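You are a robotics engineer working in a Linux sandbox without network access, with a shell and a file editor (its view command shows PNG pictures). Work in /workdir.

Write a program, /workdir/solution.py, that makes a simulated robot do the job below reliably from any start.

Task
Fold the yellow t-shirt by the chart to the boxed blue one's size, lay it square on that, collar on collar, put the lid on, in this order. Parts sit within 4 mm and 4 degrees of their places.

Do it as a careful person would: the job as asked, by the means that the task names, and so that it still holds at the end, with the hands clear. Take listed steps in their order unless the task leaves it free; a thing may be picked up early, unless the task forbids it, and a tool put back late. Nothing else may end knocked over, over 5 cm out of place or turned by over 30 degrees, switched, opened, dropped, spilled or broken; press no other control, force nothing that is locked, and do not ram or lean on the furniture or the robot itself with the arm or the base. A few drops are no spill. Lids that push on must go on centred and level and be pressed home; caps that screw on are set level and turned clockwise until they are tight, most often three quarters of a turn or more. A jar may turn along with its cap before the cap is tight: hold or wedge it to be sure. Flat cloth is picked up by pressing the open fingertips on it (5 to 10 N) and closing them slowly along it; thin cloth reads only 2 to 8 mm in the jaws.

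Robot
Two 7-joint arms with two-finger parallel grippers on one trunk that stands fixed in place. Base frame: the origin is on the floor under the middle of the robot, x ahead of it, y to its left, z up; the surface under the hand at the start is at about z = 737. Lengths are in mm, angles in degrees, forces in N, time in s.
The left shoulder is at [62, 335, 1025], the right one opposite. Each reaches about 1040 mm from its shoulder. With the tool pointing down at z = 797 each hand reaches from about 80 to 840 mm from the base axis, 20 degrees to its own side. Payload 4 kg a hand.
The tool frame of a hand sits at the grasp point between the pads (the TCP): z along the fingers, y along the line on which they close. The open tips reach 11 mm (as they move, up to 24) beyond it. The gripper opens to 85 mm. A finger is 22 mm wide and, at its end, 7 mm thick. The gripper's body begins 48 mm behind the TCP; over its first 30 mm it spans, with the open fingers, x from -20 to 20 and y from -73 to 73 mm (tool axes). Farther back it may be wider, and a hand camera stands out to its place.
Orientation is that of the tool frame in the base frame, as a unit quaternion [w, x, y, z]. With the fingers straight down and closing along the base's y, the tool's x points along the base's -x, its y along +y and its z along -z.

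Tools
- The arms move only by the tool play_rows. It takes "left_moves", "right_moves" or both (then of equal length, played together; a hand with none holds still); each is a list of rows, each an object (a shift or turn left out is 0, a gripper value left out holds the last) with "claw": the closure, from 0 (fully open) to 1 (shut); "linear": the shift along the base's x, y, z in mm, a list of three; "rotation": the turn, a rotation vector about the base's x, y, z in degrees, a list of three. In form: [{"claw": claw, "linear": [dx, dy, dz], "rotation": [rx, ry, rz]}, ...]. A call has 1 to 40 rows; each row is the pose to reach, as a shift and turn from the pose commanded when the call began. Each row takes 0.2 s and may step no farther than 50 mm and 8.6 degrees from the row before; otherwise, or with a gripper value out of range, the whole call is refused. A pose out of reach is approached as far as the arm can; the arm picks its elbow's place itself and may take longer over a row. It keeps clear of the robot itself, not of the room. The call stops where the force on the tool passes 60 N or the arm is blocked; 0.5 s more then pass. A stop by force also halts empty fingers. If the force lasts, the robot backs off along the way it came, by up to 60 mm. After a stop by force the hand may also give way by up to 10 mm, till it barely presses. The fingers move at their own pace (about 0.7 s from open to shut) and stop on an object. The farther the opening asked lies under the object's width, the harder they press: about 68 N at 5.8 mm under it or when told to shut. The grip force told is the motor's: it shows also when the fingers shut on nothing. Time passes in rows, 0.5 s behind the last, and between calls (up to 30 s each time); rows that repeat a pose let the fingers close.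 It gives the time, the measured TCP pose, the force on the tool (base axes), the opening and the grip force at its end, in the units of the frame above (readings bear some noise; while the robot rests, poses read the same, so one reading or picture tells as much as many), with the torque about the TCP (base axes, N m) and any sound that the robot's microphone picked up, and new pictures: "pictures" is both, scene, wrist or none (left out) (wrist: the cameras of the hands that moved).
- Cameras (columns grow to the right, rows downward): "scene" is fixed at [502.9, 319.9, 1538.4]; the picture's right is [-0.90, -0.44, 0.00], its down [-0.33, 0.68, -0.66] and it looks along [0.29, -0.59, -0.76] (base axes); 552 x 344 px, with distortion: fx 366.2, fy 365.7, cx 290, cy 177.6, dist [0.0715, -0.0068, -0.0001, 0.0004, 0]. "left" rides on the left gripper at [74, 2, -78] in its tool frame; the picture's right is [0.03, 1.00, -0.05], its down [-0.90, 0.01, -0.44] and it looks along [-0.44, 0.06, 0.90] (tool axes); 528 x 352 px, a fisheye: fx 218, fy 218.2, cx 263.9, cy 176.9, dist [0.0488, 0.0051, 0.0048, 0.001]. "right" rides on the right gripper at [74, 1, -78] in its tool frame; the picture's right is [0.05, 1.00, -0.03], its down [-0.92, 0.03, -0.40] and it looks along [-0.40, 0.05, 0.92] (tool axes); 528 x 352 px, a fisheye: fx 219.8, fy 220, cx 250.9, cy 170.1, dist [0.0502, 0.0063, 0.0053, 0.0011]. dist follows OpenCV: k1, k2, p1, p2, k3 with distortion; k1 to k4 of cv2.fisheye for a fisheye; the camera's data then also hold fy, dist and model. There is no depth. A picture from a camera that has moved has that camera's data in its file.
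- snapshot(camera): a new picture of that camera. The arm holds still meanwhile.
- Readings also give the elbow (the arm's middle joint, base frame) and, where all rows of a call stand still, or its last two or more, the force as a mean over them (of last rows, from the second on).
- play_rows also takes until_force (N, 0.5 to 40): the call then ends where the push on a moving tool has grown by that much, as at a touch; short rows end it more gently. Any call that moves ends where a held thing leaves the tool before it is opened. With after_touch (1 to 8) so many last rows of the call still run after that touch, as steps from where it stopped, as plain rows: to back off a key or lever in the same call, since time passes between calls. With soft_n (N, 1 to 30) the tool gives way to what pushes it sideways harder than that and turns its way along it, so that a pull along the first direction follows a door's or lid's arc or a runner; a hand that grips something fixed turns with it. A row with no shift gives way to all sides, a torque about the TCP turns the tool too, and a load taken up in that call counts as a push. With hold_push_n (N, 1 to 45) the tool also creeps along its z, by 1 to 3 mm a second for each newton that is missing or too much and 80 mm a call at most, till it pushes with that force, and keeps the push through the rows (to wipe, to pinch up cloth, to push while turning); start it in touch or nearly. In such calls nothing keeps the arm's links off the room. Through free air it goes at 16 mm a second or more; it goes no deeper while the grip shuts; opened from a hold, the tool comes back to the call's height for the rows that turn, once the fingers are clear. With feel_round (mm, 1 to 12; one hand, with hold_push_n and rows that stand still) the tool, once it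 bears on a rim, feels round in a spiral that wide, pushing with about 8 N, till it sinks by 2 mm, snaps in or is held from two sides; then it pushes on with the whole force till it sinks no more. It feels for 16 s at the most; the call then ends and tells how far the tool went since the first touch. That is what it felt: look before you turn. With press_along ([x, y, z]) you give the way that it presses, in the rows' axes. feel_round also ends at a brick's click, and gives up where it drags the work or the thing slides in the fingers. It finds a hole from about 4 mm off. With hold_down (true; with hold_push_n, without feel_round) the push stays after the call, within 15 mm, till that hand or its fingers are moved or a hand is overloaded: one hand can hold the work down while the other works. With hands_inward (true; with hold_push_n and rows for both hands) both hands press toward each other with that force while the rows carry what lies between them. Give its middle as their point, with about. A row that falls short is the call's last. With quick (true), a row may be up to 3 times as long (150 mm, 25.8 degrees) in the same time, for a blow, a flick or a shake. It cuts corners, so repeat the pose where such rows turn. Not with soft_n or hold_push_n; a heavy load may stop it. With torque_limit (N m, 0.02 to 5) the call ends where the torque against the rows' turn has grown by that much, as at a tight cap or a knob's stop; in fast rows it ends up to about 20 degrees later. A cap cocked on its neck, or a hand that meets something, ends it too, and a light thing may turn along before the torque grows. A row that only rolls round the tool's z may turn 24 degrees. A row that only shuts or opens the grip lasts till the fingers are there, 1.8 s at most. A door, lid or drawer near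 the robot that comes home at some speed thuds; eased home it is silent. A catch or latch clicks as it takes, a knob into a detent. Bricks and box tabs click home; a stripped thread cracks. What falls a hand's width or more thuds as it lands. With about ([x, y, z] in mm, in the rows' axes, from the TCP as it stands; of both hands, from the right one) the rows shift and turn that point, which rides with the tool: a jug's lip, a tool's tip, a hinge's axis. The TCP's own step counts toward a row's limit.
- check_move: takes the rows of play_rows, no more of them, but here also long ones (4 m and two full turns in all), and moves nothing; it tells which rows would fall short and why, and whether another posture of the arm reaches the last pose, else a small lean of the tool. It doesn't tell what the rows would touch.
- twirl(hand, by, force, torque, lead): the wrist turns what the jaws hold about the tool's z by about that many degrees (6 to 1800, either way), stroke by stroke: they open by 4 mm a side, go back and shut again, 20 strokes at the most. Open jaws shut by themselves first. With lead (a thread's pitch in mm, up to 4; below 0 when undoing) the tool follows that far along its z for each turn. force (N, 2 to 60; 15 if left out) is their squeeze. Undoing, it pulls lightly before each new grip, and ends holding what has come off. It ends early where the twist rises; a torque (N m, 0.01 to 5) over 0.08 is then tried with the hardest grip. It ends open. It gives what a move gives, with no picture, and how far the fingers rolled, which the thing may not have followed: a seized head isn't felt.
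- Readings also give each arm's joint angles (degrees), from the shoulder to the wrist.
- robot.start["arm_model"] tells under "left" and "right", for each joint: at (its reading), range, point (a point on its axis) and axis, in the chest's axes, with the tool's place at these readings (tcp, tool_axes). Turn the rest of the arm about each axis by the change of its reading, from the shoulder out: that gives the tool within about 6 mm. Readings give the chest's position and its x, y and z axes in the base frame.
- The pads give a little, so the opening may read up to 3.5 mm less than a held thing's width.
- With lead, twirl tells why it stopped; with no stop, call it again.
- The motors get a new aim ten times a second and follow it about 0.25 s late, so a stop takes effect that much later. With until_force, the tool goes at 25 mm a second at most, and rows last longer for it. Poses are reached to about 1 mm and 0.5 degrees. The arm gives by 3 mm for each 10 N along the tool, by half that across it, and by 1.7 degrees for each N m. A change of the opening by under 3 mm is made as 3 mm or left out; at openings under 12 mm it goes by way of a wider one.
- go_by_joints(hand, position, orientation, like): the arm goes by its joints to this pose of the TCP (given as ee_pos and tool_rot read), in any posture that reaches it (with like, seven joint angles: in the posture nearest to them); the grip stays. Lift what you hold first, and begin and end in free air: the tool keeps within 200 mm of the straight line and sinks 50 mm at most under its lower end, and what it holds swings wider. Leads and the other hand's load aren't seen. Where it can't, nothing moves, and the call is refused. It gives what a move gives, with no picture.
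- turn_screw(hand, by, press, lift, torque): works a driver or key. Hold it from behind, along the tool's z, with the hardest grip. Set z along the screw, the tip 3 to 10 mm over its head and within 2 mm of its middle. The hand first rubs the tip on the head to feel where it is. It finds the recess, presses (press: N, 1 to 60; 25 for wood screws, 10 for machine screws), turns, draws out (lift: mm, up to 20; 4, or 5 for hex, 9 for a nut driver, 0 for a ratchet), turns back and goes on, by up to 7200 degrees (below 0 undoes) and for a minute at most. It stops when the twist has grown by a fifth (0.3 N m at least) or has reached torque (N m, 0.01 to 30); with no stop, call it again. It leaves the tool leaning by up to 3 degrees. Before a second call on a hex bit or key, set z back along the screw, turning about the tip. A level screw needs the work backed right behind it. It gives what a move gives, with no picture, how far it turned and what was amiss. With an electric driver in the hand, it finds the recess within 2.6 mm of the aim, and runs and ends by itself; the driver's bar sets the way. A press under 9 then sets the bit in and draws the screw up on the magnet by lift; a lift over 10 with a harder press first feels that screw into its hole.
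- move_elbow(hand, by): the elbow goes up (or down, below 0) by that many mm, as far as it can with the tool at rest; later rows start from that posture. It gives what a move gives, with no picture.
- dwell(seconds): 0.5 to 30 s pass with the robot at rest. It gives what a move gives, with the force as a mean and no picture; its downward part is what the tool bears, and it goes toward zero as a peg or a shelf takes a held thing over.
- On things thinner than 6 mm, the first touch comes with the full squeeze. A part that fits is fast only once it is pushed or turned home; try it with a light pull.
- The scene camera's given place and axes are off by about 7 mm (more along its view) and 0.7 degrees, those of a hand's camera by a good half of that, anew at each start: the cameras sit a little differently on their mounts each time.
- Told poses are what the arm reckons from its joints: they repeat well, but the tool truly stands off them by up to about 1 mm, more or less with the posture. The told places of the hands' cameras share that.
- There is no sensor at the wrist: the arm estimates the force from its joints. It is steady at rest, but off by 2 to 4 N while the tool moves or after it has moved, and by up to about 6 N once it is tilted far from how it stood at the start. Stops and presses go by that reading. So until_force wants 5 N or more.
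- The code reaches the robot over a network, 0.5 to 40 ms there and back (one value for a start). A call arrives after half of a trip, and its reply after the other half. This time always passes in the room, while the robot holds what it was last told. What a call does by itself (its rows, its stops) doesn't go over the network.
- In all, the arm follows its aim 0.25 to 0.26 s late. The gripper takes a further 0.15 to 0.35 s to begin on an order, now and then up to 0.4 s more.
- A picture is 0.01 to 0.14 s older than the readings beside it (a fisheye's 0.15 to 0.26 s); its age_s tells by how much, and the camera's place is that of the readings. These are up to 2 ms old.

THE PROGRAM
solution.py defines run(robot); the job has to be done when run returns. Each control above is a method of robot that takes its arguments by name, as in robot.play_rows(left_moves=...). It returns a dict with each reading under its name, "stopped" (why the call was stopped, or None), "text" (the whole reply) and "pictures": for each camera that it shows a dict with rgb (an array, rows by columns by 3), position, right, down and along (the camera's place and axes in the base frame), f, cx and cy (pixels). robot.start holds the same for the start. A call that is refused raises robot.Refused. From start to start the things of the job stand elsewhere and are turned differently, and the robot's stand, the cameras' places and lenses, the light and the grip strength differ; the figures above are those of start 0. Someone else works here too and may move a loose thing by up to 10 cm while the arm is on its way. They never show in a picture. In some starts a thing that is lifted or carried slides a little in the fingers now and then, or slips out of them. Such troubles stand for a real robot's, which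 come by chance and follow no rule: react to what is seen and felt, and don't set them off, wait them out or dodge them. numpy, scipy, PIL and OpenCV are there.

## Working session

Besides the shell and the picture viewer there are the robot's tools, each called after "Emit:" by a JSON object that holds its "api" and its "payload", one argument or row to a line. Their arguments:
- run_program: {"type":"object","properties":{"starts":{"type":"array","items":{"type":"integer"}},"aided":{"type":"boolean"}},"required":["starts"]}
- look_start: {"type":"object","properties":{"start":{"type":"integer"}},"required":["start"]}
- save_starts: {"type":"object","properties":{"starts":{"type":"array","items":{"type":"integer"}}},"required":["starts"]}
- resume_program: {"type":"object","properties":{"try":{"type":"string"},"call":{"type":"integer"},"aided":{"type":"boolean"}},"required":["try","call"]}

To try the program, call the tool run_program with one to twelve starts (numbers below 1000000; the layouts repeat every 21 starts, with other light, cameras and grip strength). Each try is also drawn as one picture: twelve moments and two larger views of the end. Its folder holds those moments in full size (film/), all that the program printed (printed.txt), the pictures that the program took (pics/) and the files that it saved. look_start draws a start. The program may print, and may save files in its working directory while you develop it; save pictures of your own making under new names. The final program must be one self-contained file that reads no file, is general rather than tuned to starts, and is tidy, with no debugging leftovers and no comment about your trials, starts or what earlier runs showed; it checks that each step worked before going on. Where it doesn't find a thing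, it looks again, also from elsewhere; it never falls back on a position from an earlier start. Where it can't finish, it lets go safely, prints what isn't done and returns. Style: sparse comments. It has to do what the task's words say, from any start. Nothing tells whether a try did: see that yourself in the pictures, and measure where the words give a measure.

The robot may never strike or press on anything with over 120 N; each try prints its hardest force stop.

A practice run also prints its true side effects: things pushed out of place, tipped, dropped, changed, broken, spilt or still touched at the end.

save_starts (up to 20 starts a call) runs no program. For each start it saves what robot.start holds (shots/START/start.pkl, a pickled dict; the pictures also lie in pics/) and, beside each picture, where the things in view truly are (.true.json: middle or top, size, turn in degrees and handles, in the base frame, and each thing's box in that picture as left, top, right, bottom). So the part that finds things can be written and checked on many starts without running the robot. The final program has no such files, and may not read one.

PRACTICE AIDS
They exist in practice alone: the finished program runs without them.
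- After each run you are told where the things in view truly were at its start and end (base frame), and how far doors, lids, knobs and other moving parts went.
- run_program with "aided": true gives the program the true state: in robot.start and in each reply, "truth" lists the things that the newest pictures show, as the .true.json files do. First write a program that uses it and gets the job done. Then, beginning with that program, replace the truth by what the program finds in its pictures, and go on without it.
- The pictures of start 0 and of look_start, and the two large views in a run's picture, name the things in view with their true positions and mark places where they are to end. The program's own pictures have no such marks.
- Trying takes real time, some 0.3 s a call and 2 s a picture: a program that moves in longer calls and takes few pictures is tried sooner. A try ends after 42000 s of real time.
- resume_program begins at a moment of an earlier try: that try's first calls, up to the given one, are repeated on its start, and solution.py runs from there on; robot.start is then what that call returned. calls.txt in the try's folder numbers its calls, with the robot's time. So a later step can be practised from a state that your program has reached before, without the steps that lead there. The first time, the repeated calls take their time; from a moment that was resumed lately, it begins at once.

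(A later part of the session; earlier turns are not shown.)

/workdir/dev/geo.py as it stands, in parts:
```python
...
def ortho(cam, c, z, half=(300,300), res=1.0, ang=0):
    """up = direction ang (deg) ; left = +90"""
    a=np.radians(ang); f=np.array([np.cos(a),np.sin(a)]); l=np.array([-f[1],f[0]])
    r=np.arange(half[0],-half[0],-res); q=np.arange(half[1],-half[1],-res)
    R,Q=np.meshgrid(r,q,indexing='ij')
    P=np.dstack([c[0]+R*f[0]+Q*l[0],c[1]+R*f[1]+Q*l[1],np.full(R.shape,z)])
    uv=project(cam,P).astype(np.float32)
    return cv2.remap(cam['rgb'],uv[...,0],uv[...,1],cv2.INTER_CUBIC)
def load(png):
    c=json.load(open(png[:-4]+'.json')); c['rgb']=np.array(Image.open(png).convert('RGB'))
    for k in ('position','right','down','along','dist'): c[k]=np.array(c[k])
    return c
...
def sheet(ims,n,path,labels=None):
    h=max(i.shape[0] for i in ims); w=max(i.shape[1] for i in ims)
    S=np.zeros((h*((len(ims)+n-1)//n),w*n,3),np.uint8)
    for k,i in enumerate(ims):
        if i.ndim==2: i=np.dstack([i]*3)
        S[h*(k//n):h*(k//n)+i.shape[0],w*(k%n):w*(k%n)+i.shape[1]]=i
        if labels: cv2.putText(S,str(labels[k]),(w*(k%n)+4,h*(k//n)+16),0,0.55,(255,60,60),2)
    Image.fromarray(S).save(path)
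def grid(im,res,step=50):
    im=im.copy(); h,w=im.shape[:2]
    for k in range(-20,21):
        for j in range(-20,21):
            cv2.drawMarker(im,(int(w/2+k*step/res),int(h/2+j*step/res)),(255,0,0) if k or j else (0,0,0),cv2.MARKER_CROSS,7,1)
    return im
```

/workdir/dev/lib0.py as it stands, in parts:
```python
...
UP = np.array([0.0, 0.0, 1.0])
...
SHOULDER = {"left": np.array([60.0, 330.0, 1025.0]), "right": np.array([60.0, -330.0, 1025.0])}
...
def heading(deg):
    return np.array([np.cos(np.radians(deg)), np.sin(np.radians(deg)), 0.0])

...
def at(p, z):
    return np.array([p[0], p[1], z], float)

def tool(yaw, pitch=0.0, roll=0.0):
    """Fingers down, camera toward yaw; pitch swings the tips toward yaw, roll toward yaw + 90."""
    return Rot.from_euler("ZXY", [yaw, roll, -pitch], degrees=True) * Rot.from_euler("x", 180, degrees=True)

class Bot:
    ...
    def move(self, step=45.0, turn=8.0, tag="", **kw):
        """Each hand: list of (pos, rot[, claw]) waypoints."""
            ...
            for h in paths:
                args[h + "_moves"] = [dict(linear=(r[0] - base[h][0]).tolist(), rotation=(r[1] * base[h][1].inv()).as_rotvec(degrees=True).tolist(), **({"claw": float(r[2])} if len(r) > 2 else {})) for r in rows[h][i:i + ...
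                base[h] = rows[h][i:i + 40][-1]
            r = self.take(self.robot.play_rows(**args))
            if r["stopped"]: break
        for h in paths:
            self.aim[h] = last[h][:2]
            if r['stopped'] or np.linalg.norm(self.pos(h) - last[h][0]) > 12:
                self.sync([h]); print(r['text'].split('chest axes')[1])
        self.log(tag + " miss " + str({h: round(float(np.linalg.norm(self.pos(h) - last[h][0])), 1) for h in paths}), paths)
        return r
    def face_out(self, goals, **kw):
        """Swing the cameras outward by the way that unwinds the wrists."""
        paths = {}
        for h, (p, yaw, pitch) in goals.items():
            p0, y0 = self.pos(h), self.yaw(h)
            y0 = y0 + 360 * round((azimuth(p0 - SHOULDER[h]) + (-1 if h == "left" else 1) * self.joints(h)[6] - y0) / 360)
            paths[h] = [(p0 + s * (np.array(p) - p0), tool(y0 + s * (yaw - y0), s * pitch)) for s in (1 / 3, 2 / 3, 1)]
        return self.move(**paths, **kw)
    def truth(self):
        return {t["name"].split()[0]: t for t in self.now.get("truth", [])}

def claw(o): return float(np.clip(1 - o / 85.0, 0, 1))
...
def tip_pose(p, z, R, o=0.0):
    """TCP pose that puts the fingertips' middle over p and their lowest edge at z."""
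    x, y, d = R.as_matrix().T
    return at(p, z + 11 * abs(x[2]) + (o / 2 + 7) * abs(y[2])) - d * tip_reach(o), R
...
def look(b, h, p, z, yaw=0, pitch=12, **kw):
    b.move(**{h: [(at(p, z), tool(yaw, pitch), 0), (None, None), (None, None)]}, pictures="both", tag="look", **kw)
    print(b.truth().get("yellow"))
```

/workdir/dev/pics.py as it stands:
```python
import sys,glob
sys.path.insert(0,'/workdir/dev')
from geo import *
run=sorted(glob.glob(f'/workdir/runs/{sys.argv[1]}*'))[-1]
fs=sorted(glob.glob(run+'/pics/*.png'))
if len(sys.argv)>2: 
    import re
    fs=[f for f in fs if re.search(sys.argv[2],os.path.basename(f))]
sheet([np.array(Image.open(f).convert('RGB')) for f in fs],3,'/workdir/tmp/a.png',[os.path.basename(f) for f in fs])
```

Emit:
{"api": "run_program", "payload": {
  "starts": [12],
  "aided": true
}}

```text
start 12: the program ran to its end; ended at 45 s after 18 calls; force stops 0; side effects: none; picture: runs/005_start12/film.png
truly, at the start (base frame, mm): yellow baby t-shirt middle [737.0, 105.0, 752.0], its own corners (two of the hem, then the upper outer ends) [[552.0, -26.0, 752.0], [559.0, 243.0, 754.0], [830.0, 312.0, 753.0], [820.0, -107.0, 753.0]], the middle of its top edge [898.0, 101.0, 751.0], 100% lying open; white bow lid middle [736.0, -530.0, 803.0], turned -76.0 degrees
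truly, at the end (base frame, mm): yellow baby t-shirt middle [733.0, 87.0, 754.0], its own corners (two of the hem, then the upper outer ends) [[550.0, -13.0, 751.0], [557.0, 133.0, 764.0], [817.0, 61.0, 767.0], [818.0, -92.0, 753.0]], the middle of its top edge [894.0, 116.0, 751.0], 76% lying open; white bow lid middle [736.0, -530.0, 803.0], turned -76.0 degrees; folded blue baby t-shirt middle [751.0, -244.0, 766.0]; baby gift box middle [753.0, -243.0, 770.0], turned -86.0 degrees
0 q [  16   55  -18   87  118   36 -127]
: [[1.0, 0.0, 0.0], [0.0, 1.0, 0.0], [0.0, 0.0, 1.0]]
: [[1.0, 0.0, 0.0], [0.0, 1.0, 0.0], [0.0, 0.0, 1.0]]
[134s t=32.2] press miss {'left': 63.3, 'right': 68.7} stop=None
     left [574.9  -4.7 835.1] F [-2.3 -0.1  1.1] open 36.4 0.4 q [ 38  52  11  64 -10  64 -26]
     right [794.7 -93.  839.7] F [ 0.  -2.   2.9] open 36.4 0.1 q [   9   61  -32   86  124   46 -123]
: [[1.0, 0.0, 0.0], [0.0, 1.0, 0.0], [0.0, 0.0, 1.0]]
: [[1.0, 0.0, 0.0], [0.0, 1.0, 0.0], [0.0, 0.0, 1.0]]
[137s t=35.9] pinch miss {'left': 53.0, 'right': 33.7} stop=None
     left [575.2  -6.  826. ] F [-0.6 -0.4 -0.9] open 27.6 0.0 q [ 38  53  11  65 -10  63 -25]
     right [793.6 -92.5 805.2] F [ 1.8 -2.9  2.1] open 27.2 0.1 q [ -7 101 -95  86 157  83 -80]
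: [[1.0, 0.0, 0.0], [0.0, 1.0, 0.0], [0.0, 0.0, 1.0]]
: [[1.0, 0.0, 0.0], [0.0, 1.0, 0.0], [0.0, 0.0, 1.0]]
[139s t=36.8] up miss {'left': 46.3, 'right': 133.0} stop=None
     left [574.6   2.3 791.3] F [0.3 0.4 0.5] open 27.6 0.0 q [ 33  53   7  72 -14  53 -20]
     right [793.7 -82.8 800. ] F [ 1.4 -2.2  2.1] open 27.2 0.1 q [ -6 100 -93  84 156  83 -82]
: [[1.0, 0.0, 0.0], [0.0, 1.0, 0.0], [0.0, 0.0, 1.0]]
: [[1.0, 0.0, 0.0], [0.0, 1.0, 0.0], [0.0, 0.0, 1.0]]
[141s t=38.5] over miss {'left': 67.6, 'right': 204.9} stop=None
     left [576.1  28.7 801.5] F [ 0.3 -0.4 -0.5] open 27.6 0.1 q [ 25  50   2  79 -18  48 -11]
     right [794.6 -49.1 815.7] F [ 0.8 -1.8  3.3] open 27.2 0.0 q [ -1  98 -94  80 154  83 -82]
[144s t=41.1] release miss {'left': 1.4, 'right': 0.5} stop=None
     left [577.7  69.9 901.3] F [-0.4 -0.4 -0.4] open 30.4 0.0 q [ 21  40   2  77 -16  60 -10]
     right [795.5  -8.7 915.4] F [ 2.1 -2.4  2.1] open 30.4 0.1 q [   5   90 -100   74  148   88  -77]
[145s t=43.1]  miss {'left': 1.0, 'right': 0.7} stop=None
     left [560.6 300.7 949.5] F [-0.2 -0.8  0.9] open 30.4 0.0 q [10 31 11 84 -6 66  2]
     right [ 659.9 -159.4  949.3] F [-0.2 -0.3  1.8] open 30.4 0.2 q [  -5   74 -102   49   85  110  -47]
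[147s t=45.0] look miss {'left': 0.6} stop=None
     left [660.  105.6 979. ] F [-1.4  0.5 -0.6] open 85.2 0.1 q [ 28  40  12  61  -4  68 -19]
{'name': 'yellow baby t-shirt', 'centre': [733.0, 87.0, 754.0], 'corners': [[895.0, 176.0, 757.0], [553.0, 183.0, 751.0], [550.0, -13.0, 751.0], [818.0, -92.0, 753.0]], 'top_z': 773.0, 'own_corners': [[550.0, -13.0, 751.0], [557.0, 133.0, 764.0], [817.0, 61.0, 767.0], [818.0, -92.0, 753.0]], 'lies_open': 0.76, 'neck': [894.0, 116.0, 751.0]}
```

```bash
cd /workdir; head -42 runs/005_start12/printed.txt | cut -c1-200; ls runs/005_start12/pics/*.png | xargs -n1 basename | tr '\n' ' '; python3 dev/pics.py 005 '^00[4-9]'
```

```text
[3s t=5.5] view miss {'left': 0.4, 'right': 1.1} stop=None
     left [660.1 250.2 948.7] F [-1.1  0.6 -0.3] open 85.2 0.0 q [ 20  37  20  76 -13  58   1]
     right [560.  -58.9 948.9] F [-1.  -0.2  2.1] open 85.2 0.1 q [ 11  45 -38  66  26  77 -46]
{'left': 20, 'right': 18}
[4s t=8.3] above miss {'left': 1.2, 'right': 2.9} stop=None
     left [816.  312.4 789.7] F [-0.8  1.8  0.5] open 36.4 0.0 q [  5  62   8  56 -10  43   6]
     right [574.5 241.3 791.8] F [-0.5 -1.3  2.6] open 36.4 0.1 q [ 49  74 -23  28  39  71 -66]
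[7s t=9.2] press miss {'left': 2.9, 'right': 2.2} stop=None
     left [815.5 312.1 777.2] F [-1.2  1.3  4. ] open 36.4 0.4 q [  4  63   8  56 -10  42   6]
     right [574.4 240.  776.4] F [-0.6 -0.6  4.9] open 36.4 0.0 q [ 49  75 -23  29  40  70 -66]
[63s t=17.1] pinch miss {'left': 3.2, 'right': 2.2} stop=None
     left [815.1 309.  778.2] F [-0.6  1.2  4.2] open 1.6 57.5 q [  4  62   8  56 -10  42   6]
     right [573.8 237.9 777.4] F [ 1.4 -0.4  6.2] open 2.4 61.3 q [ 49  74 -23  31  40  69 -67]
[90s t=19.0] up miss {'left': 0.5, 'right': 0.4} stop=None
     left [811.7 187.1 871.2] F [1.2 0.  0. ] open 1.6 56.7 q [16 58 12 47 -8 55 -7]
     right [572.7 186.1 813.6] F [0.4 0.5 1. ] open 2.4 60.0 q [ 33  57 -27  70  42  36 -78]
[117s t=20.9] over miss {'left': 1.0, 'right': 0.4} stop=None
     left [809.1  66.  786.1] F [-0.5  1.9 -0.9] open 1.6 57.3 q [ 26  70  14  38  -7  54 -18]
     right [571.3 137.3 784.6] F [-0.2 -0.8  1.9] open 2.4 59.7 q [ 24  54 -21  93  44  -1 -83]
[128s t=23.0] release miss {'left': 0.5, 'right': 0.5} stop=None
     left [808.2  27.  885.1] F [0.  0.8 0.7] open 29.6 0.0 q [ 27  70  15  19  -7  73 -22]
     right [570.4  97.2 884.9] F [-0.2 -0.1  3.8] open 30.4 0.0 q [  8  47 -41  95  48  14 -81]
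[129s t=24.8]  miss {'right': 0.3} stop=None
     right [ 560.  -159.9  949.3] F [-1.2  0.6  3.3] open 30.4 0.1 q [ -9  44 -54  76  36  76 -45]
[130s t=26.8] look miss {'left': 0.3} stop=None
     left [660.  104.7 978.9] F [-1.   1.  -0.6] open 85.2 0.1 q [ 30  41  16  61  -7  68 -17]
{'name': 'yellow baby t-shirt', 'centre': [733.0, 87.0, 754.0], 'corners': [[895.0, 176.0, 757.0], [553.0, 183.0, 751.0], [550.0, -13.0, 751.0], [818.0, -92.0, 753.0]], 'top_z': 773.0, 'own_corners': 
[131s t=28.1]  miss {'left': 0.1} stop=None
     left [560.1 159.9 949. ] F [-1.6  0.1  1.3] open 85.2 0.1 q [ 26  34  13  78  -8  69 -12]
{'right': 56, 'left': 0}
: [[1.0, 0.0, 0.0], [0.0, 1.0, 0.0], [0.0, 0.0, 1.0]]
: [[1.0, 0.0, 0.0], [0.0, 1.0, 0.0], [0.0, 0.0, 1.0]]
[133s t=30.7] above miss {'left': 79.6, 'right': 75.3} stop=None
     left [574.7  -2.8 866.3] F [-2.   2.  -0.5] open 36.4 0.1 q [ 38  50  12  63 -10  68 -26]
     right [794.7 -93.3 861.3] F [ 0.6 -1.9  3.5] open 36.4 0.0 q [  16   55  -18   87  118   36 -127]
: [[1.0, 0.0, 0.0], [0.0, 1.0, 0.0], [0.0, 0.0, 1.0]]
: [[1.0, 0.0, 0.0], [0.0, 1.0, 0.0], [0.0, 0.0, 1.0]]
[134s t=32.2] press miss {'left': 63.3, 'right': 68.7} stop=None
     left [574.9  -4.7 835.1] F [-2.3 -0.1  1.1] open 36.4 0.4 q [ 38  52  11  64 -10  64 -26]
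     right [794.7 -93.  839.7] F [ 0.  -2.   2.9] open 36.4 0.1 q [   9   61  -32   86  124   46 -123]
: [[1.0, 0.0, 0.0], [0.0, 1.0, 0.0], [0.0, 0.0, 1.0]]
: [[1.0, 0.0, 0.0], [0.0, 1.0, 0.0], [0.0, 0.0, 1.0]]
000_left.png 000_right.png 000_scene.png 005_left.png 005_right.png 007_left.png 007_right.png 007_scene.png 008_left.png 008_right.png 008_scene.png 009_left.png 009_right.png 009_scene.png 011_left.png 011_scene.png 016_left.png 016_right.png 017_left.png 017_right.png 017_scene.png 018_left.png 018_right.png 018_scene.png 019_left.png 019_right.png 019_scene.png 021_left.png 021_scene.png 
```

View /workdir/tmp/a.png

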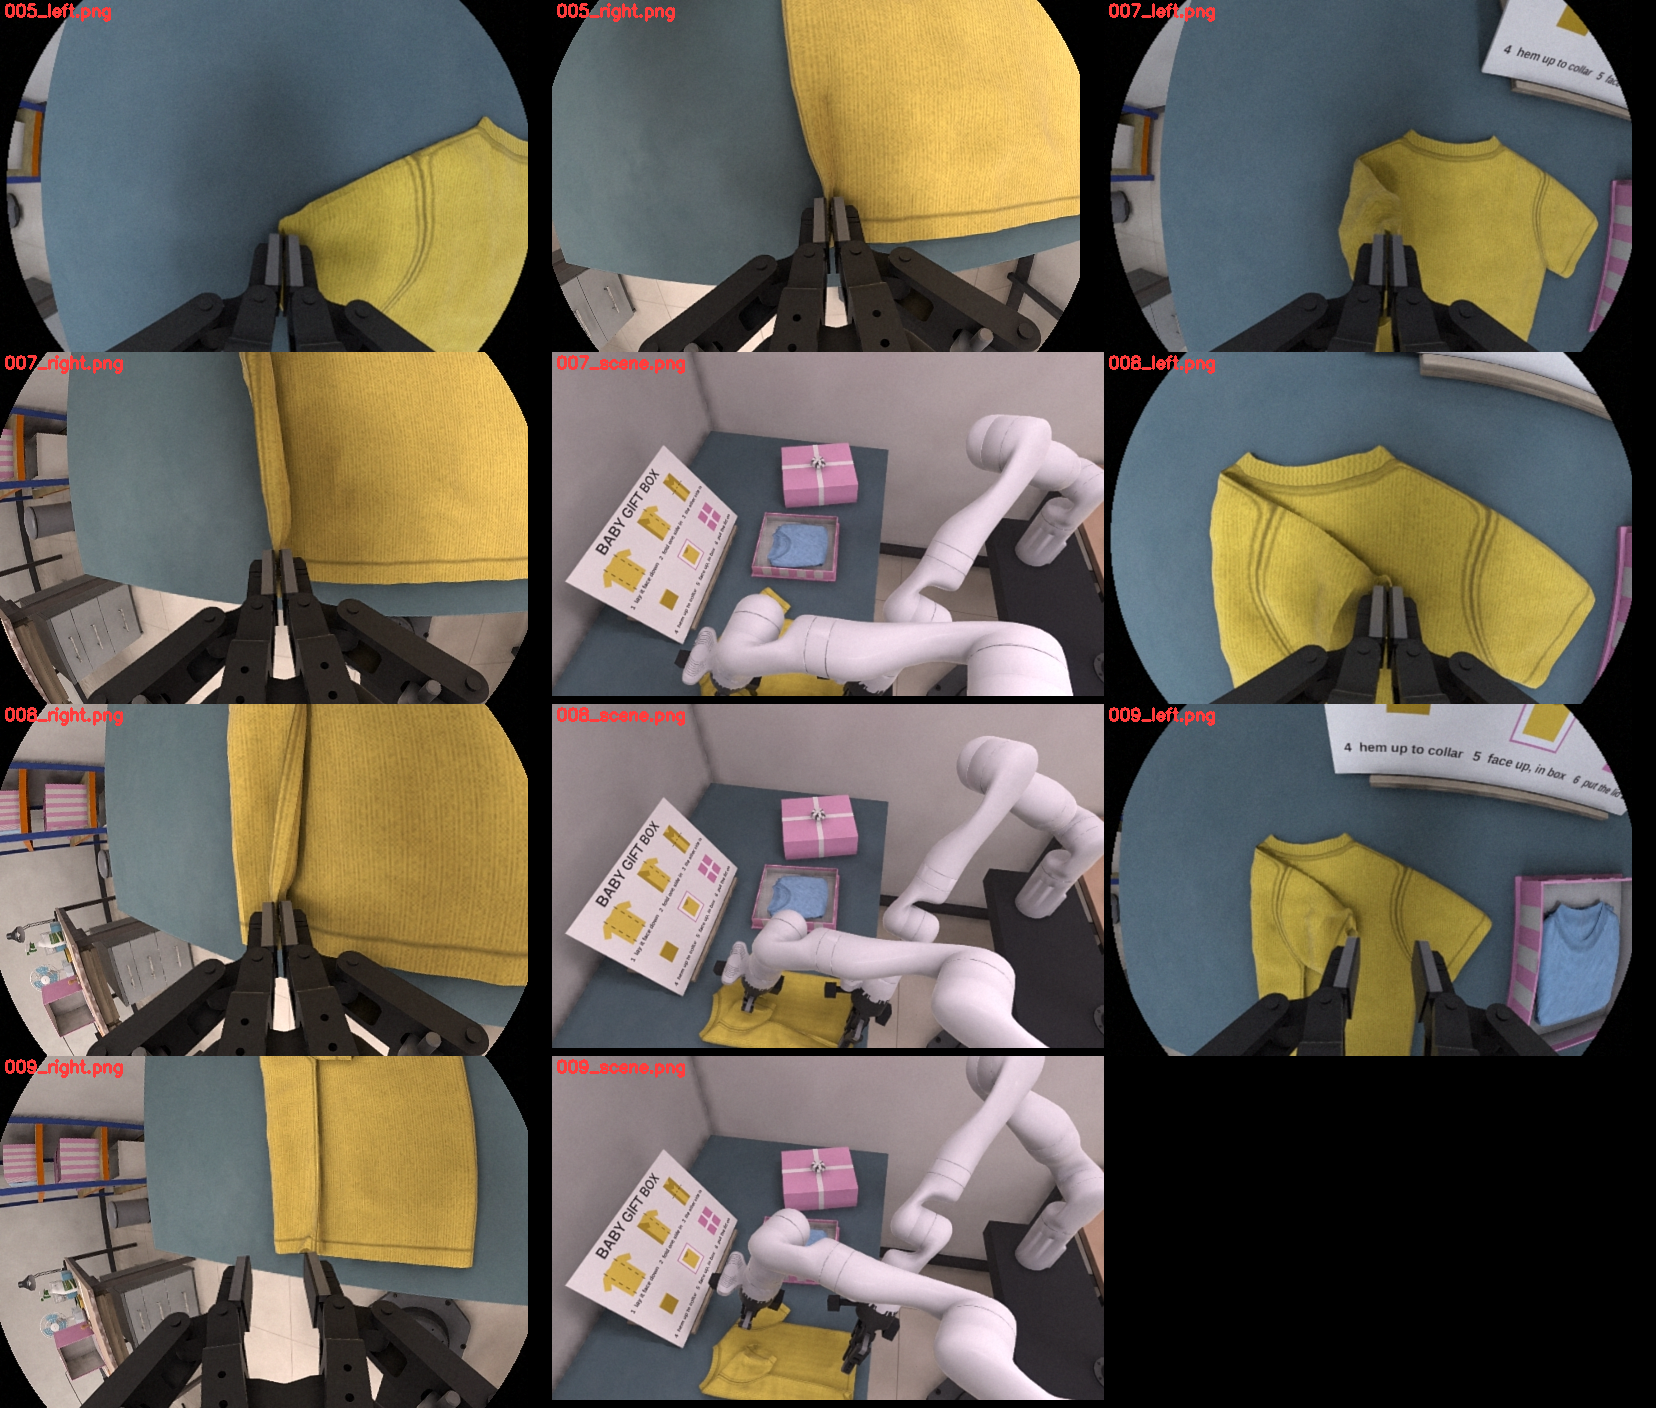

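```bash
cd /workdir/dev; python3 -c "
from geo import *
L=load('../runs/005_start12/pics/011_left.png');R=load('../runs/005_start12/pics/009_left.png')
a=grid(ortho(L,[728,105],756,(200,200),0.6,-1.3),0.6)
b=grid(ortho(R,[828,105],760,(100,100),0.3,-1.3),0.3)
sheet([a,b],2,'../tmp/a.png')
"; cat ../runs/005_start12/calls.txt | tr '\n' ';'
```

```text
1 5.5 s play_rows;2 8.3 s play_rows;3 9.2 s play_rows;4 17.1 s play_rows;5 19.0 s play_rows;6 20.9 s play_rows;7 23.0 s play_rows;8 24.8 s play_rows;9 26.8 s play_rows;10 28.1 s play_rows;11 30.7 s play_rows;12 32.2 s play_rows;13 35.9 s play_rows;14 36.8 s play_rows;15 38.5 s play_rows;16 41.1 s play_rows;17 43.1 s play_rows;18 45.0 s play_rows;
```

View /workdir/tmp/a.png

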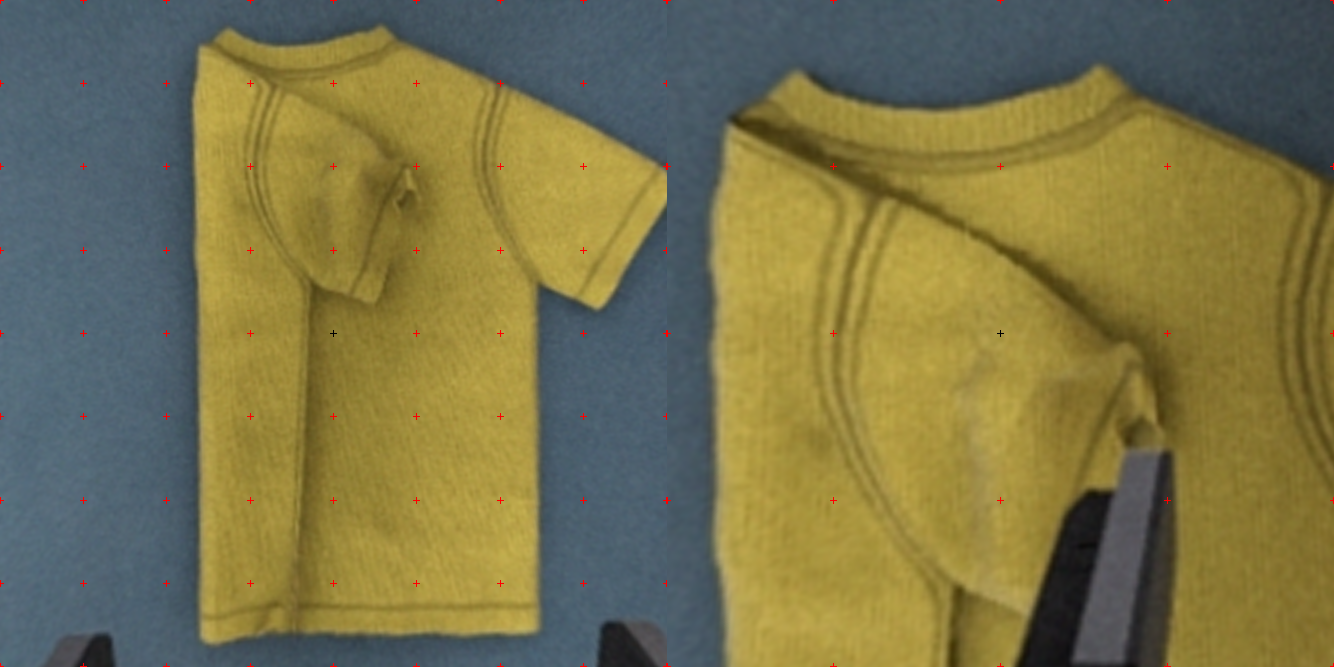

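```bash
cd /workdir; sed -i "s/print(r\['text'\].split('chest axes')\[1\])/print('NOTE', r['text'].split('chest axes')[0].split('t: ')[0], r['text'].split('chest axes')[1][50:], [l for l in r['text'].splitlines() if 'row' in l])/" dev/lib0.py
cat > dev/e3.py <<'EOF'

def check(b, **paths):
    a = {h + "_moves": [dict(linear=(np.array(p) - b.aim[h][0]).tolist(), rotation=(R * b.aim[h][1].inv()).as_rotvec(degrees=True).tolist()) for p, R in v] for h, v in paths.items()}
    t = time.time(); r = b.robot.check_move(**a); print("CHECK", round(time.time() - t, 2), {k: v for k, v in r.items() if k != "pictures"})

def run(robot):
    b = Bot(robot)
    T = b.truth(); y = T["yellow"]
    tz = T["white"]["foot_top_z"][0]
    b.face_out({"left": ([560, 250, tz + 200], 0, 12), "right": ([660, -530, tz + 260], 0, 12)}, tag="view")
    look(b, "right", [680, -530], tz + 260)
    look(b, "right", [736, -530], tz + 150, yaw=14, pitch=0)
    look(b, "right", [560, -570], tz + 60, yaw=14, pitch=50)
    look(b, "right", [540, -260], tz + 30, yaw=4, pitch=60)
    b.move(right=[([660, -160, tz + 200], tool(0, 0))])
    check(b, left=[([560, 250, tz + 100], tool(0, 0))])
    check(b, left=[([900, 250, tz + 100], tool(0, 0))])
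    check(b, left=[([660, -100, tz + 200], tool(0, 0))])
    check(b, left=[([575, 0, tz + 30], tool(0, 0))], right=[([800, -80, tz + 30], tool(0, 45))])
    b.move(left=[([500, 450, tz + 250], tool(0, 0))])
    r = b.move(right=[([500, 100, tz + 200], tool(0, 0)), (None, tool(90, 0)), (None, tool(180, 0)), ([450, 100, tz + 100], tool(180, -40)), ([440, 100, tz + 0], tool(180, -75))], pictures="both")
    print(r["text"][-600:])
    r = b.move(right=[([440, 100, tz + 0], tool(180, -90))], pictures="both")
    print(r["text"][-600:])
EOF
cat dev/lib0.py dev/e3.py > solution.py
```

```text
(no output)
```

Emit:
{"api": "run_program", "payload": {
  "starts": [12],
  "aided": true
}}

```text
start 12: the program ran to its end; ended at 28 s after 14 calls; force stops 0; side effects: none; picture: runs/006_start12/film.png
truly, at the start (base frame, mm): yellow baby t-shirt middle [737.0, 105.0, 752.0], its own corners (two of the hem, then the upper outer ends) [[552.0, -26.0, 752.0], [559.0, 243.0, 754.0], [830.0, 312.0, 753.0], [820.0, -107.0, 753.0]], the middle of its top edge [898.0, 101.0, 751.0], 100% lying open; white bow lid middle [736.0, -530.0, 803.0], turned -76.0 degrees
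truly, at the end (base frame, mm): yellow baby t-shirt middle [737.0, 105.0, 752.0], its own corners (two of the hem, then the upper outer ends) [[552.0, -26.0, 752.0], [559.0, 243.0, 755.0], [830.0, 312.0, 753.0], [817.0, -103.0, 757.0]], the middle of its top edge [898.0, 101.0, 751.0], 100% lying open; white bow lid middle [682.0, -443.0, 803.0], turned -81.0 degrees; baby gift box middle [750.0, -217.0, 770.0], turned -84.0 degrees; folded blue baby t-shirt middle [749.0, -219.0, 766.0]
n reach', 'every row is in reach': '', 'truth': [{'name': 'yellow baby t-shirt', 'centre': [737.0, 105.0, 752.0], 'corners': [[830.0, 312.0, 753.0], [559.0, 243.0, 755.0], [552.0, -26.0, 752.0], [817.0, -103.0, 757.0]], 'top_z': 763.0, 'own_corners': [[552.0, -26.0, 752.0], [559.0, 243.0, 755.0], [830.0, 312.0, 753.0], [817.0, -103.0, 757.0]], 'lies_open': 1.0, 'neck': [898.0, 101.0, 751.0]}, {'name': 'white bow lid', 'centre': [682.0, -443.0, 803.0], 'size': [210.0, 236.0, 107.0], 'yaw': -81.0, 'tilt': 0, 'foot_top_z': [749.0, 856.0]}, {'name': 'folded blue baby t-shirt', 'centre': [749.0, -219.0, 766.0], 'corners': [[831.0, -151.0, 773.0], [655.0, -173.0, 770.0], [666.0, -282.0, 770.0], [820.0, -291.0, 776.0]], 'top_z': 776.0}, {'name': 'baby gift box', 'centre': [750.0, -217.0, 770.0], 'size': [212.0, 238.0, 42.0], 'yaw': -84.0, 'tilt': 0, 'foot_top_z': [749.0, 791.0]}]}
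[19s t=17.5]  miss {'left': 0.5} stop=None
     left [499.9 450.5 998.9] F [-0.5 -1.8  0.6] open 85.2 0.0 q [ 0 23 22 88 -9 71 24]
[25s t=27.4]  miss {'right': 5.1} stop=None
     right [439.8  97.  744.9] F [ 2.2 -2.1  2.7] open 85.2 0.0 q [100  80  30 101  83  46   5]
ng: 85.2
left_gripper_force: 0.0
left_joint angles: [0.2, 22.6, 22.5, 88.2, -8.9, 70.6, 23.8]
left_elbow: [223.9, 335.0, 1412.3]
right_ee_pos: [439.8, 97.0, 744.9]
right_tool_rot: [0.614, -0.001, 0.789, -0.003]
right_ft_force: [2.2, -2.1, 2.7]
right_moment: [0.09, 0.28, 0.03]
right_opening: 85.2
right_gripper_force: 0.0
right_joint angles: [100.4, 79.6, 30.1, 100.6, 82.6, 46.5, 5.3]
right_elbow: [-9.0, 79.0, 1096.9]
right joints allow a turn about the tool's z of: [40.0, -170.0]
chest position: [-0.1, -0.1, 1024.9]
chest axes: [[1.0, 0.0, 0.0], [0.0, 1.0, 0.0], [0.0, 0.0, 1.0]]
stops so far: 1
[26s t=28.3]  miss {'right': 4.8} stop=None
     right [439.6  97.3 745.1] F [ 2.6 -3.3  2.1] open 85.2 0.1 q [102  85  31  97  80  52   4]
: [439.6, 97.3, 745.1]
right_tool_rot: [0.66, -0.001, 0.751, -0.001]
right_ft_force: [2.6, -3.3, 2.1]
right_moment: [0.0, 0.16, 0.18]
right_opening: 85.2
right_gripper_force: 0.1
right_joint angles: [102.0, 84.9, 30.7, 97.4, 79.8, 52.2, 4.2]
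right_elbow: [-21.0, 82.1, 1059.0]
right hand out of reach, approached as far as the arm can: row 2 (row 2: the arm would meet the robot's body; short by 0.0 mm and 8.0 degrees)
right joints allow a turn about the tool's z of: [20.0, -170.0]
chest position: [-0.1, -0.1, 1024.9]
chest axes: [[1.0, 0.0, 0.0], [0.0, 1.0, 0.0], [0.0, 0.0, 1.0]]
stops so far: 1
```

```bash
cd /workdir; grep -v '^left_\|^right_\|^chest' runs/006_start12/printed.txt | cut -c1-900 | head -32; python3 dev/pics.py 006 '^(?!000).*(right)|^01.*scene'
```

```text
[3s t=5.3] view miss {'left': 0.2, 'right': 0.5} stop=None
     left [559.9 250.1 948.9] F [-0.6 -0.2 -0.3] open 85.2 0.0 q [24 24 20 97 -9 48 -1]
     right [ 659.8 -530.1 1009.4] F [-1.5 -0.4  3.1] open 85.2 0.1 q [-34  42 -30  58  18  73   9]
[5s t=6.4] look miss {'right': 0.5} stop=None
     right [ 680.2 -529.7 1009.3] F [-0.2  0.4  0.8] open 85.2 0.1 q [-33  45 -32  53  20  75   8]
{'name': 'yellow baby t-shirt', 'centre': [737.0, 105.0, 752.0], 'corners': [[830.0, 312.0, 753.0], [559.0, 243.0, 754.0], [552.0, -26.0, 752.0], [820.0, -107.0, 753.0]], 'top_z': 758.0, 'own_corners': [[552.0, -26.0, 752.0], [559.0, 243.0, 754.0], [830.0, 312.0, 753.0], [820.0, -107.0, 753.0]], 'lies_open': 1.0, 'neck': [898.0, 101.0, 751.0]}
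[6s t=8.2] look miss {'right': 0.6} stop=None
     right [ 736.5 -529.6  899. ] F [-0.6  0.8  2.1] open 85.2 0.0 q [-19  70 -27  15  25  96  26]
{'name': 'yellow baby t-shirt', 'centre': [737.0, 105.0, 752.0], 'corners': [[830.0, 312.0, 753.0], [559.0, 243.0, 754.0], [552.0, -26.0, 752.0], [820.0, -107.0, 753.0]], 'top_z': 758.0, 'own_corners': [[552.0, -26.0, 752.0], [559.0, 243.0, 754.0], [830.0, 312.0, 753.0], [820.0, -107.0, 753.0]], 'lies_open': 1.0, 'neck': [898.0, 101.0, 751.0]}
NOTE  9, 0.001, 1.0]] []
[9s t=11.3] look miss {'right': 38.4} stop=None
     right [ 571.8 -570.4  845.5] F [ 4.8 -1.2 53.6] open 86.8 12.6 q [-82  61 -54 114  48  -6  23]
{'name': 'yellow baby t-shirt', 'centre': [737.0, 105.0, 752.0], 'corners': [[830.0, 312.0, 753.0], [559.0, 243.0, 754.0], [552.0, -26.0, 752.0], [820.0, -107.0, 753.0]], 'top_z': 758.0, 'own_corners': [[552.0, -26.0, 752.0], [559.0, 243.0, 754.0], [830.0, 312.0, 753.0], [820.0, -107.0, 753.0]], 'lies_open': 1.0, 'neck': [898.0, 101.0, 751.0]}
NOTE   [-0.0001, 0.0003, 1.0]]
stops so far: 1
stopped in row 5 (right hand): the arm was blocked; the commanded pose is now the measured one ['stopped in row 5 (right hand): the arm was blocked; the commanded pose is now the measured one']
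[15s t=12.8] look miss {'right': 216.9} stop=stopped in row 5 (right hand): the arm was blocked; the commanded pose is now the measured one
     right [ 577.3 -462.3  847.7] F [ 0.6 -1.3  6.6] open 85.6 0.4 q [-57  56 -33 136  24 -54  33]
{'name': 'yellow baby t-shirt', 'centre': [737.0, 105.0, 752.0], 'corners': [[830.0, 312.0, 753.0], [559.0, 243.0, 755.0], [552.0, -26.0, 752.0], [817.0, -103.0, 757.0]], 'top_z': 763.0, 'own_corners': [[552.0, -26.0, 752.0], [559.0, 243.0, 755.0], [830.0, 312.0, 753.0], [817.0, -103.0, 757.0]], 'lies_open': 1.0, 'neck': [898.0, 101.0, 751.0]}
[17s t=15.9]  miss {'right': 4.5} stop=None
     right [ 659.5 -162.7  945.4] F [ 1.4 -0.7  1.6] open 85.2 0.0 q [ 20  48  10  51  -7  81 -12]
CHECK 0.05 {'stopped': None, 'text': 'every row is in reach', 'every row is in reach': '', 'truth': [{'name': 'yellow baby t-shirt', 'centre': [737.0, 105.0, 752.0], 'corners': [[830.0, 312.0, 753.0], [559.0, 243.0, 755.0], [552.0, -26.0, 752.0], [817.0, -103.0, 757.0]], 'top_z': 763.0, 'own_corners': [[552.0, -26.0, 752.0], [559.0, 243.0, 755.0], [830.0, 312.0, 753.0], [817.0, -103.0, 757.0]], 'lies_open': 1.0, 'neck': [898.0, 101.0, 751.0]}, {'name': 'white bow lid', 'centre': [682.0, -443.0, 803.0], 'size': [210.0, 236.0, 107.0], 'yaw': -81.0, 'tilt': 0, 'foot_top_z': [749.0, 856.0]}, {'name': 'folded blue baby t-shirt', 'centre': [749.0, -219.0, 766.0], 'corners': [[831.0, -151.0, 773.0], [655.0, -173.0, 770.0], [666.0, -282.0, 770.0], [820.0, -291.0, 776.0]], 'top_z': 776.0}, {'name': 'baby gift box', 'centre': [750.0, -217.0, 770.0], 'size': [212.0, 238.0, 42.0], 'yaw': -84.0, 'til
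CHECK 0.21 {'stopped': None, 'text': 'left hand would fall short: row 1 (row 1: joint 4 at its end (1 is at the shoulder); short by 110.0 mm and 4.0 degrees; no clear posture reaches the last pose from here)', 'left hand would fall short': 'row 1 (row 1: joint 4 at its end (1 is at the shoulder); short by 110.0 mm and 4.0 degrees; no clear posture reaches the last pose from here)', 'truth': [{'name': 'yellow baby t-shirt', 'centre': [737.0, 105.0, 752.0], 'corners': [[830.0, 312.0, 753.0], [559.0, 243.0, 755.0], [552.0, -26.0, 752.0], [817.0, -103.0, 757.0]], 'top_z': 763.0, 'own_corners': [[552.0, -26.0, 752.0], [559.0, 243.0, 755.0], [830.0, 312.0, 753.0], [817.0, -103.0, 757.0]], 'lies_open': 1.0, 'neck': [898.0, 101.0, 751.0]}, {'name': 'white bow lid', 'centre': [682.0, -443.0, 803.0], 'size': [210.0, 236.0, 107.0], 'yaw': -81.0, 'tilt': 0, 'foot_top_z': [749.0, 856.0]}, {'name': 'f
CHECK 0.2 {'stopped': None, 'text': 'left hand would fall short: row 1 (row 1: joint 4 at its end (1 is at the shoulder); short by 44.0 mm and 1.0 degrees; no clear posture reaches the last pose from here; it does with the tool turned by [0.0, -30.0, 0.0] degrees about the base axes)', 'left hand would fall short': 'row 1 (row 1: joint 4 at its end (1 is at the shoulder); short by 44.0 mm and 1.0 degrees; no clear posture reaches the last pose from here; it does with the tool turned by [0.0, -30.0, 0.0] degrees about the base axes)', 'truth': [{'name': 'yellow baby t-shirt', 'centre': [737.0, 105.0, 752.0], 'corners': [[830.0, 312.0, 753.0], [559.0, 243.0, 755.0], [552.0, -26.0, 752.0], [817.0, -103.0, 757.0]], 'top_z': 763.0, 'own_corners': [[552.0, -26.0, 752.0], [559.0, 243.0, 755.0], [830.0, 312.0, 753.0], [817.0, -103.0, 757.0]], 'lies_open': 1.0, 'neck': [898.0, 101.0, 751.0]}, {'n
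CHECK 0.31 {'stopped': None, 'text': 'every row is in reach', 'every row is in reach': '', 'truth': [{'name': 'yellow baby t-shirt', 'centre': [737.0, 105.0, 752.0], 'corners': [[830.0, 312.0, 753.0], [559.0, 243.0, 755.0], [552.0, -26.0, 752.0], [817.0, -103.0, 757.0]], 'top_z': 763.0, 'own_corners': [[552.0, -26.0, 752.0], [559.0, 243.0, 755.0], [830.0, 312.0, 753.0], [817.0, -103.0, 757.0]], 'lies_open': 1.0, 'neck': [898.0, 101.0, 751.0]}, {'name': 'white bow lid', 'centre': [682.0, -443.0, 803.0], 'size': [210.0, 236.0, 107.0], 'yaw': -81.0, 'tilt': 0, 'foot_top_z': [749.0, 856.0]}, {'name': 'folded blue baby t-shirt', 'centre': [749.0, -219.0, 766.0], 'corners': [[831.0, -151.0, 773.0], [655.0, -173.0, 770.0], [666.0, -282.0, 770.0], [820.0, -291.0, 776.0]], 'top_z': 776.0}, {'name': 'baby gift box', 'centre': [750.0, -217.0, 770.0], 'size': [212.0, 238.0, 42.0], 'yaw': -84.0, 'til
[19s t=17.5]  miss {'left': 0.5} stop=None
     left [499.9 450.5 998.9] F [-0.5 -1.8  0.6] open 85.2 0.0 q [ 0 23 22 88 -9 71 24]
[25s t=27.4]  miss {'right': 5.1} stop=None
     right [439.8  97.  744.9] F [ 2.2 -2.1  2.7] open 85.2 0.0 q [100  80  30 101  83  46   5]
ng: 85.2
right joints allow a turn about the tool's z of: [40.0, -170.0]
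stops so far: 1
```

View /workdir/tmp/a.png

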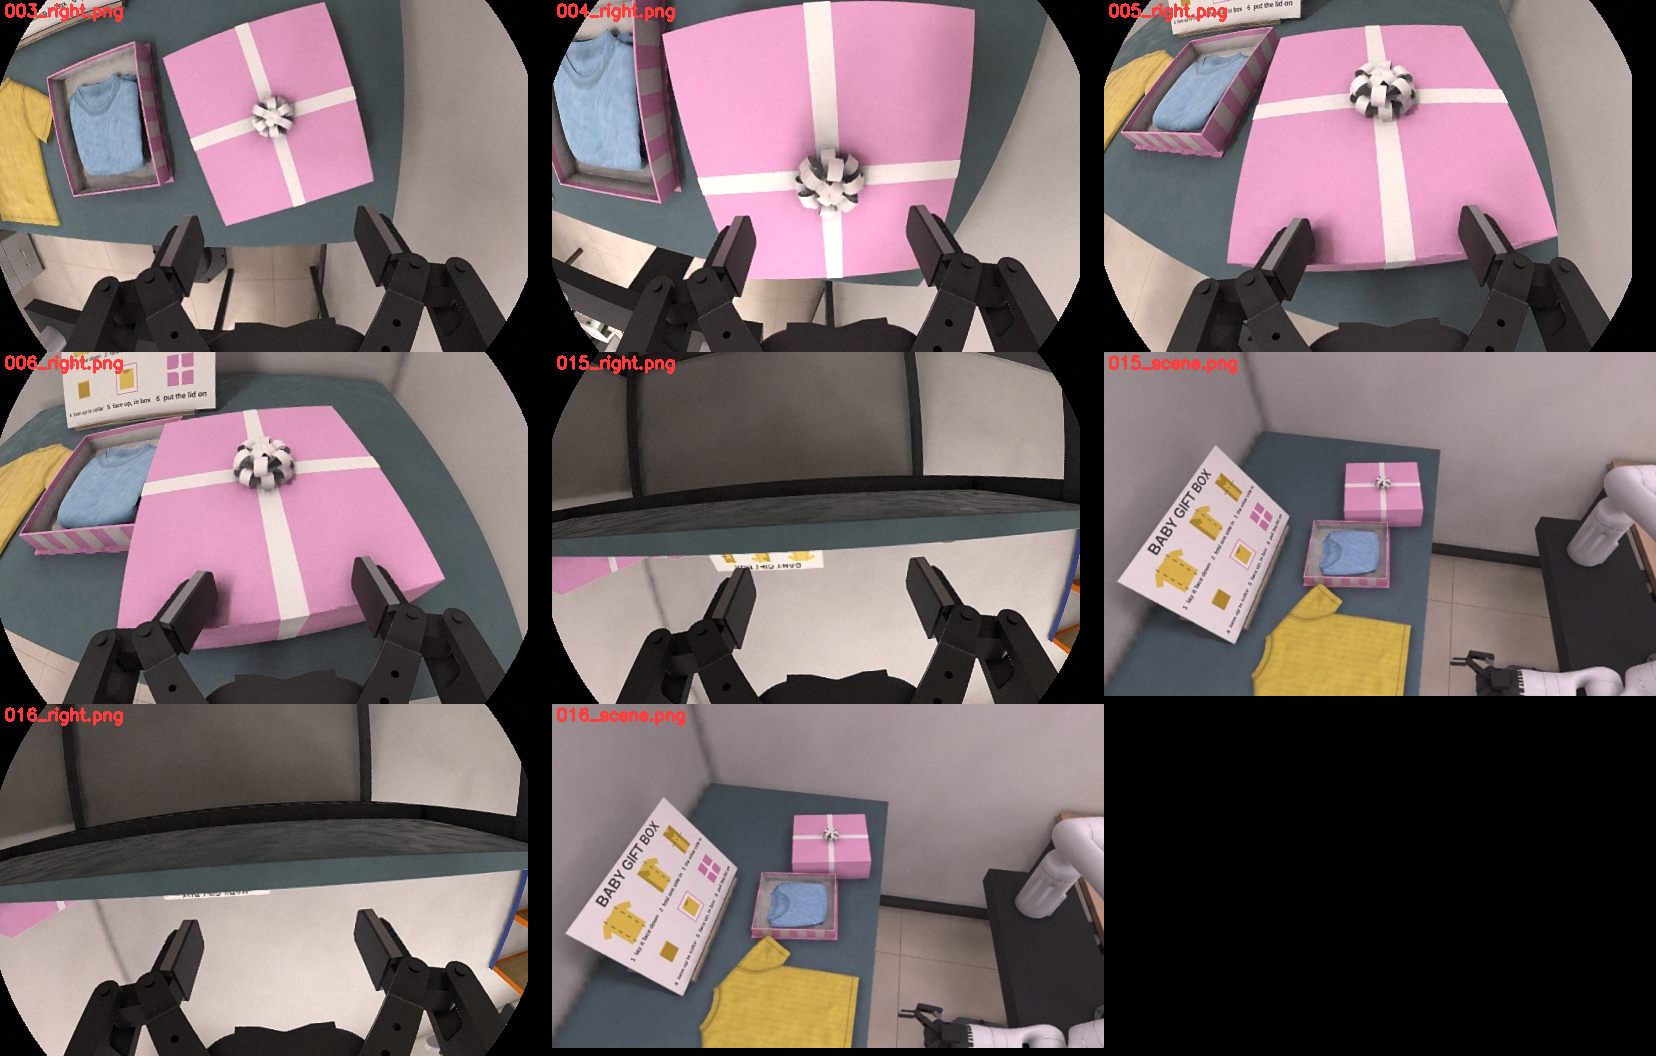

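```bash
cd /workdir; cat >> dev/lib0.py <<'EOF'

def arm_balls(h, tip, R):
    """Centres and radii of balls that cover the arm, for a stack of tool rotations; also the wrist's distance."""
    M = R.as_matrix()
    x, z = M[:, :, 0], M[:, :, 2]
    wrist = tip - 334 * z
    line = wrist - SHOULDER[h]
    span = np.linalg.norm(line, axis=1, keepdims=True)
    line = line / span
    along = np.minimum((span ** 2 + 421 ** 2 - 314 ** 2) / (2 * span), 421)
    up = UP - line * line[:, 2:]
    elbow = SHOULDER[h] + along * line + np.sqrt(421 ** 2 - along ** 2) * up / np.linalg.norm(up, axis=1, keepdims=True)
    balls = [(tip - d * z + e * x, r) for d, e, r in ((20, 0, 20), (100, 0, 48), (160, -12, 52), (220, 0, 46), (280, 0, 48), (102, 78, 28), (225, 60, 42))]
    balls += [(wrist + s * (elbow - wrist), 52) for s in np.linspace(0, 1, 6)]
    return np.stack([c for c, _ in balls], 1), np.array([r for _, r in balls]), span[:, 0]

def best_tilts(wishes, rise=50):
    """wishes: hand -> (tip, yaw, pitch, roll, free roll). Returns hand -> (pitch, roll), and the cost."""
    options = {}
    for h, (tip, yaw, pitch, roll, free) in wishes.items():
        tilts = np.array([(p, r) for p in range(-32, 57, 4) for r in (range(-40, 41, 8) if free else [roll])], float)
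        R = Rot.from_euler("ZXY", np.c_[np.full(len(tilts), yaw), tilts[:, 1], -tilts[:, 0]], degrees=True) * Rot.from_euler("x", 180, degrees=True)
        centres, radii, span = arm_balls(h, tip, R)
        span = np.maximum(span, arm_balls(h, tip + rise * UP, R)[2])
        cost = (((tilts - (pitch, roll)) / 40) ** 2).sum(1) + (np.maximum(span - 712, 0) / 6) ** 2
        keep = np.argsort(cost)[:120]
        options[h] = tilts[keep], centres[keep], radii, cost[keep]
    if len(options) == 1:
        return {h: o[0][0] for h, o in options.items()}, min(cost)
    (ta, ca, ra, a), (tb, cb, rb, b) = options["left"], options["right"]
    gap = (np.linalg.norm(ca[:, None, :, None] - cb[None, :, None], axis=-1) - ra[:, None] - rb).min((2, 3))
    cost = a[:, None] + b + (np.maximum(35 - gap, 0) / 10) ** 2
    i, j = np.unravel_index(cost.argmin(), cost.shape)
    print("tilts", ta[i], tb[j], "gap", gap[i, j].round(), "cost", cost[i, j].round(1))
    return {"left": ta[i], "right": tb[j]}, cost[i, j]

def pinch(b, grips, tz, o=36, follow=1.0):
    """grips: hand -> (inner finger's place, outward direction, R)"""
    b.move(**{h: [(*tip_pose(p + w * o / 2, tz + 60, R, o), claw(o)), tip_pose(p + w * o / 2, tz + 15, R, o), tip_pose(p + w * o / 2, tz + 5, R, o), tip_pose(p + w * o / 2, tz - 1, R, o)] for h, (p, w, R) in grips.items()}, tag="press")
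    b.move(**{h: [(*tip_pose(p + w * o / 2 * (1 - follow * k / 4), tz - 1, R, o * (1 - k / 4)), claw(o * (1 - k / 4))) for k in range(1, 5)] + [(None, None)] * 1 for h, (p, w, R) in grips.items()}, tag="pinch", pictures="wrist")
EOF
cat > dev/e4.py <<'EOF'

def side_fold(b, O, yaw, s, tz, far, near, half=80):
    U, V = heading(yaw), heading(yaw + 90) * s
    P = lambda u, v: O + u * U + v * V
    spec = {far: (268, 192), near: (28, 114)}
    def point(h, a):
        u, v = spec[h]; d = v - half
        return at(P(u, half + d * np.cos(np.radians(a))), tz + 0.75 * d * np.sin(np.radians(a)) + (10 if h == near else 18) * a / 180)
    t0, _ = best_tilts({h: (point(h, 0), yaw, 0, 0, False) for h in spec})
    t2, _ = best_tilts({h: (point(h, 180) - 30 * V, yaw, t0[h][0], s * 32, True) for h in spec})
    t1, _ = best_tilts({h: (point(h, 90), yaw, *(t0[h] + t2[h]) / 2, True) for h in spec}, 0)
    def arc(h, a):
        p = point(h, a)
        return tip_pose(p, p[2], tool(yaw, *[np.interp(a, (0, 90, 180), (t0[h][k], t1[h][k], t2[h][k])) for k in (0, 1)]))
    b.move(**{h: [tip_pose(point(h, 0) - 30 * U, tz + 110, tool(yaw, *t0[h]))] for h in spec}, tag="above")
    pinch(b, {h: (point(h, 0), V, tool(yaw, *t0[h])) for h in spec}, tz)
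    b.move(**{h: [arc(h, a) for a in range(18, 181, 18)] for h in spec}, tag="over", pictures="both")
    b.move(**{h: [(b.aim[h][0] - V * 3 + UP * 1, None, claw(30)), (b.aim[h][0] - V * 6 + UP * 2, None), (b.aim[h][0] - V * 12 + UP * 3, None), (b.aim[h][0] - V * 25 + UP * 4, None), (b.aim[h][0] - V * 40 + UP * 10, None), (b.aim[h][0] - V * 30 - U * 15 + UP * 50, None)] for h in spec}, tag="release", pictures="wrist")

def run(robot):
    b = Bot(robot)
    tz = 749
    O = np.array([548., 123, 0]); yaw = -1.3
    side_fold(b, O, yaw, -1, tz, "right", "left")
    b.move(left=[([560, 200, tz + 200], tool(0, 0))], right=[([660, -160, tz + 200], tool(0, 0))])
    look(b, "left", [660, 105], tz + 230)
EOF
cat dev/lib0.py dev/e4.py > solution.py
```

```text
(no output)
```

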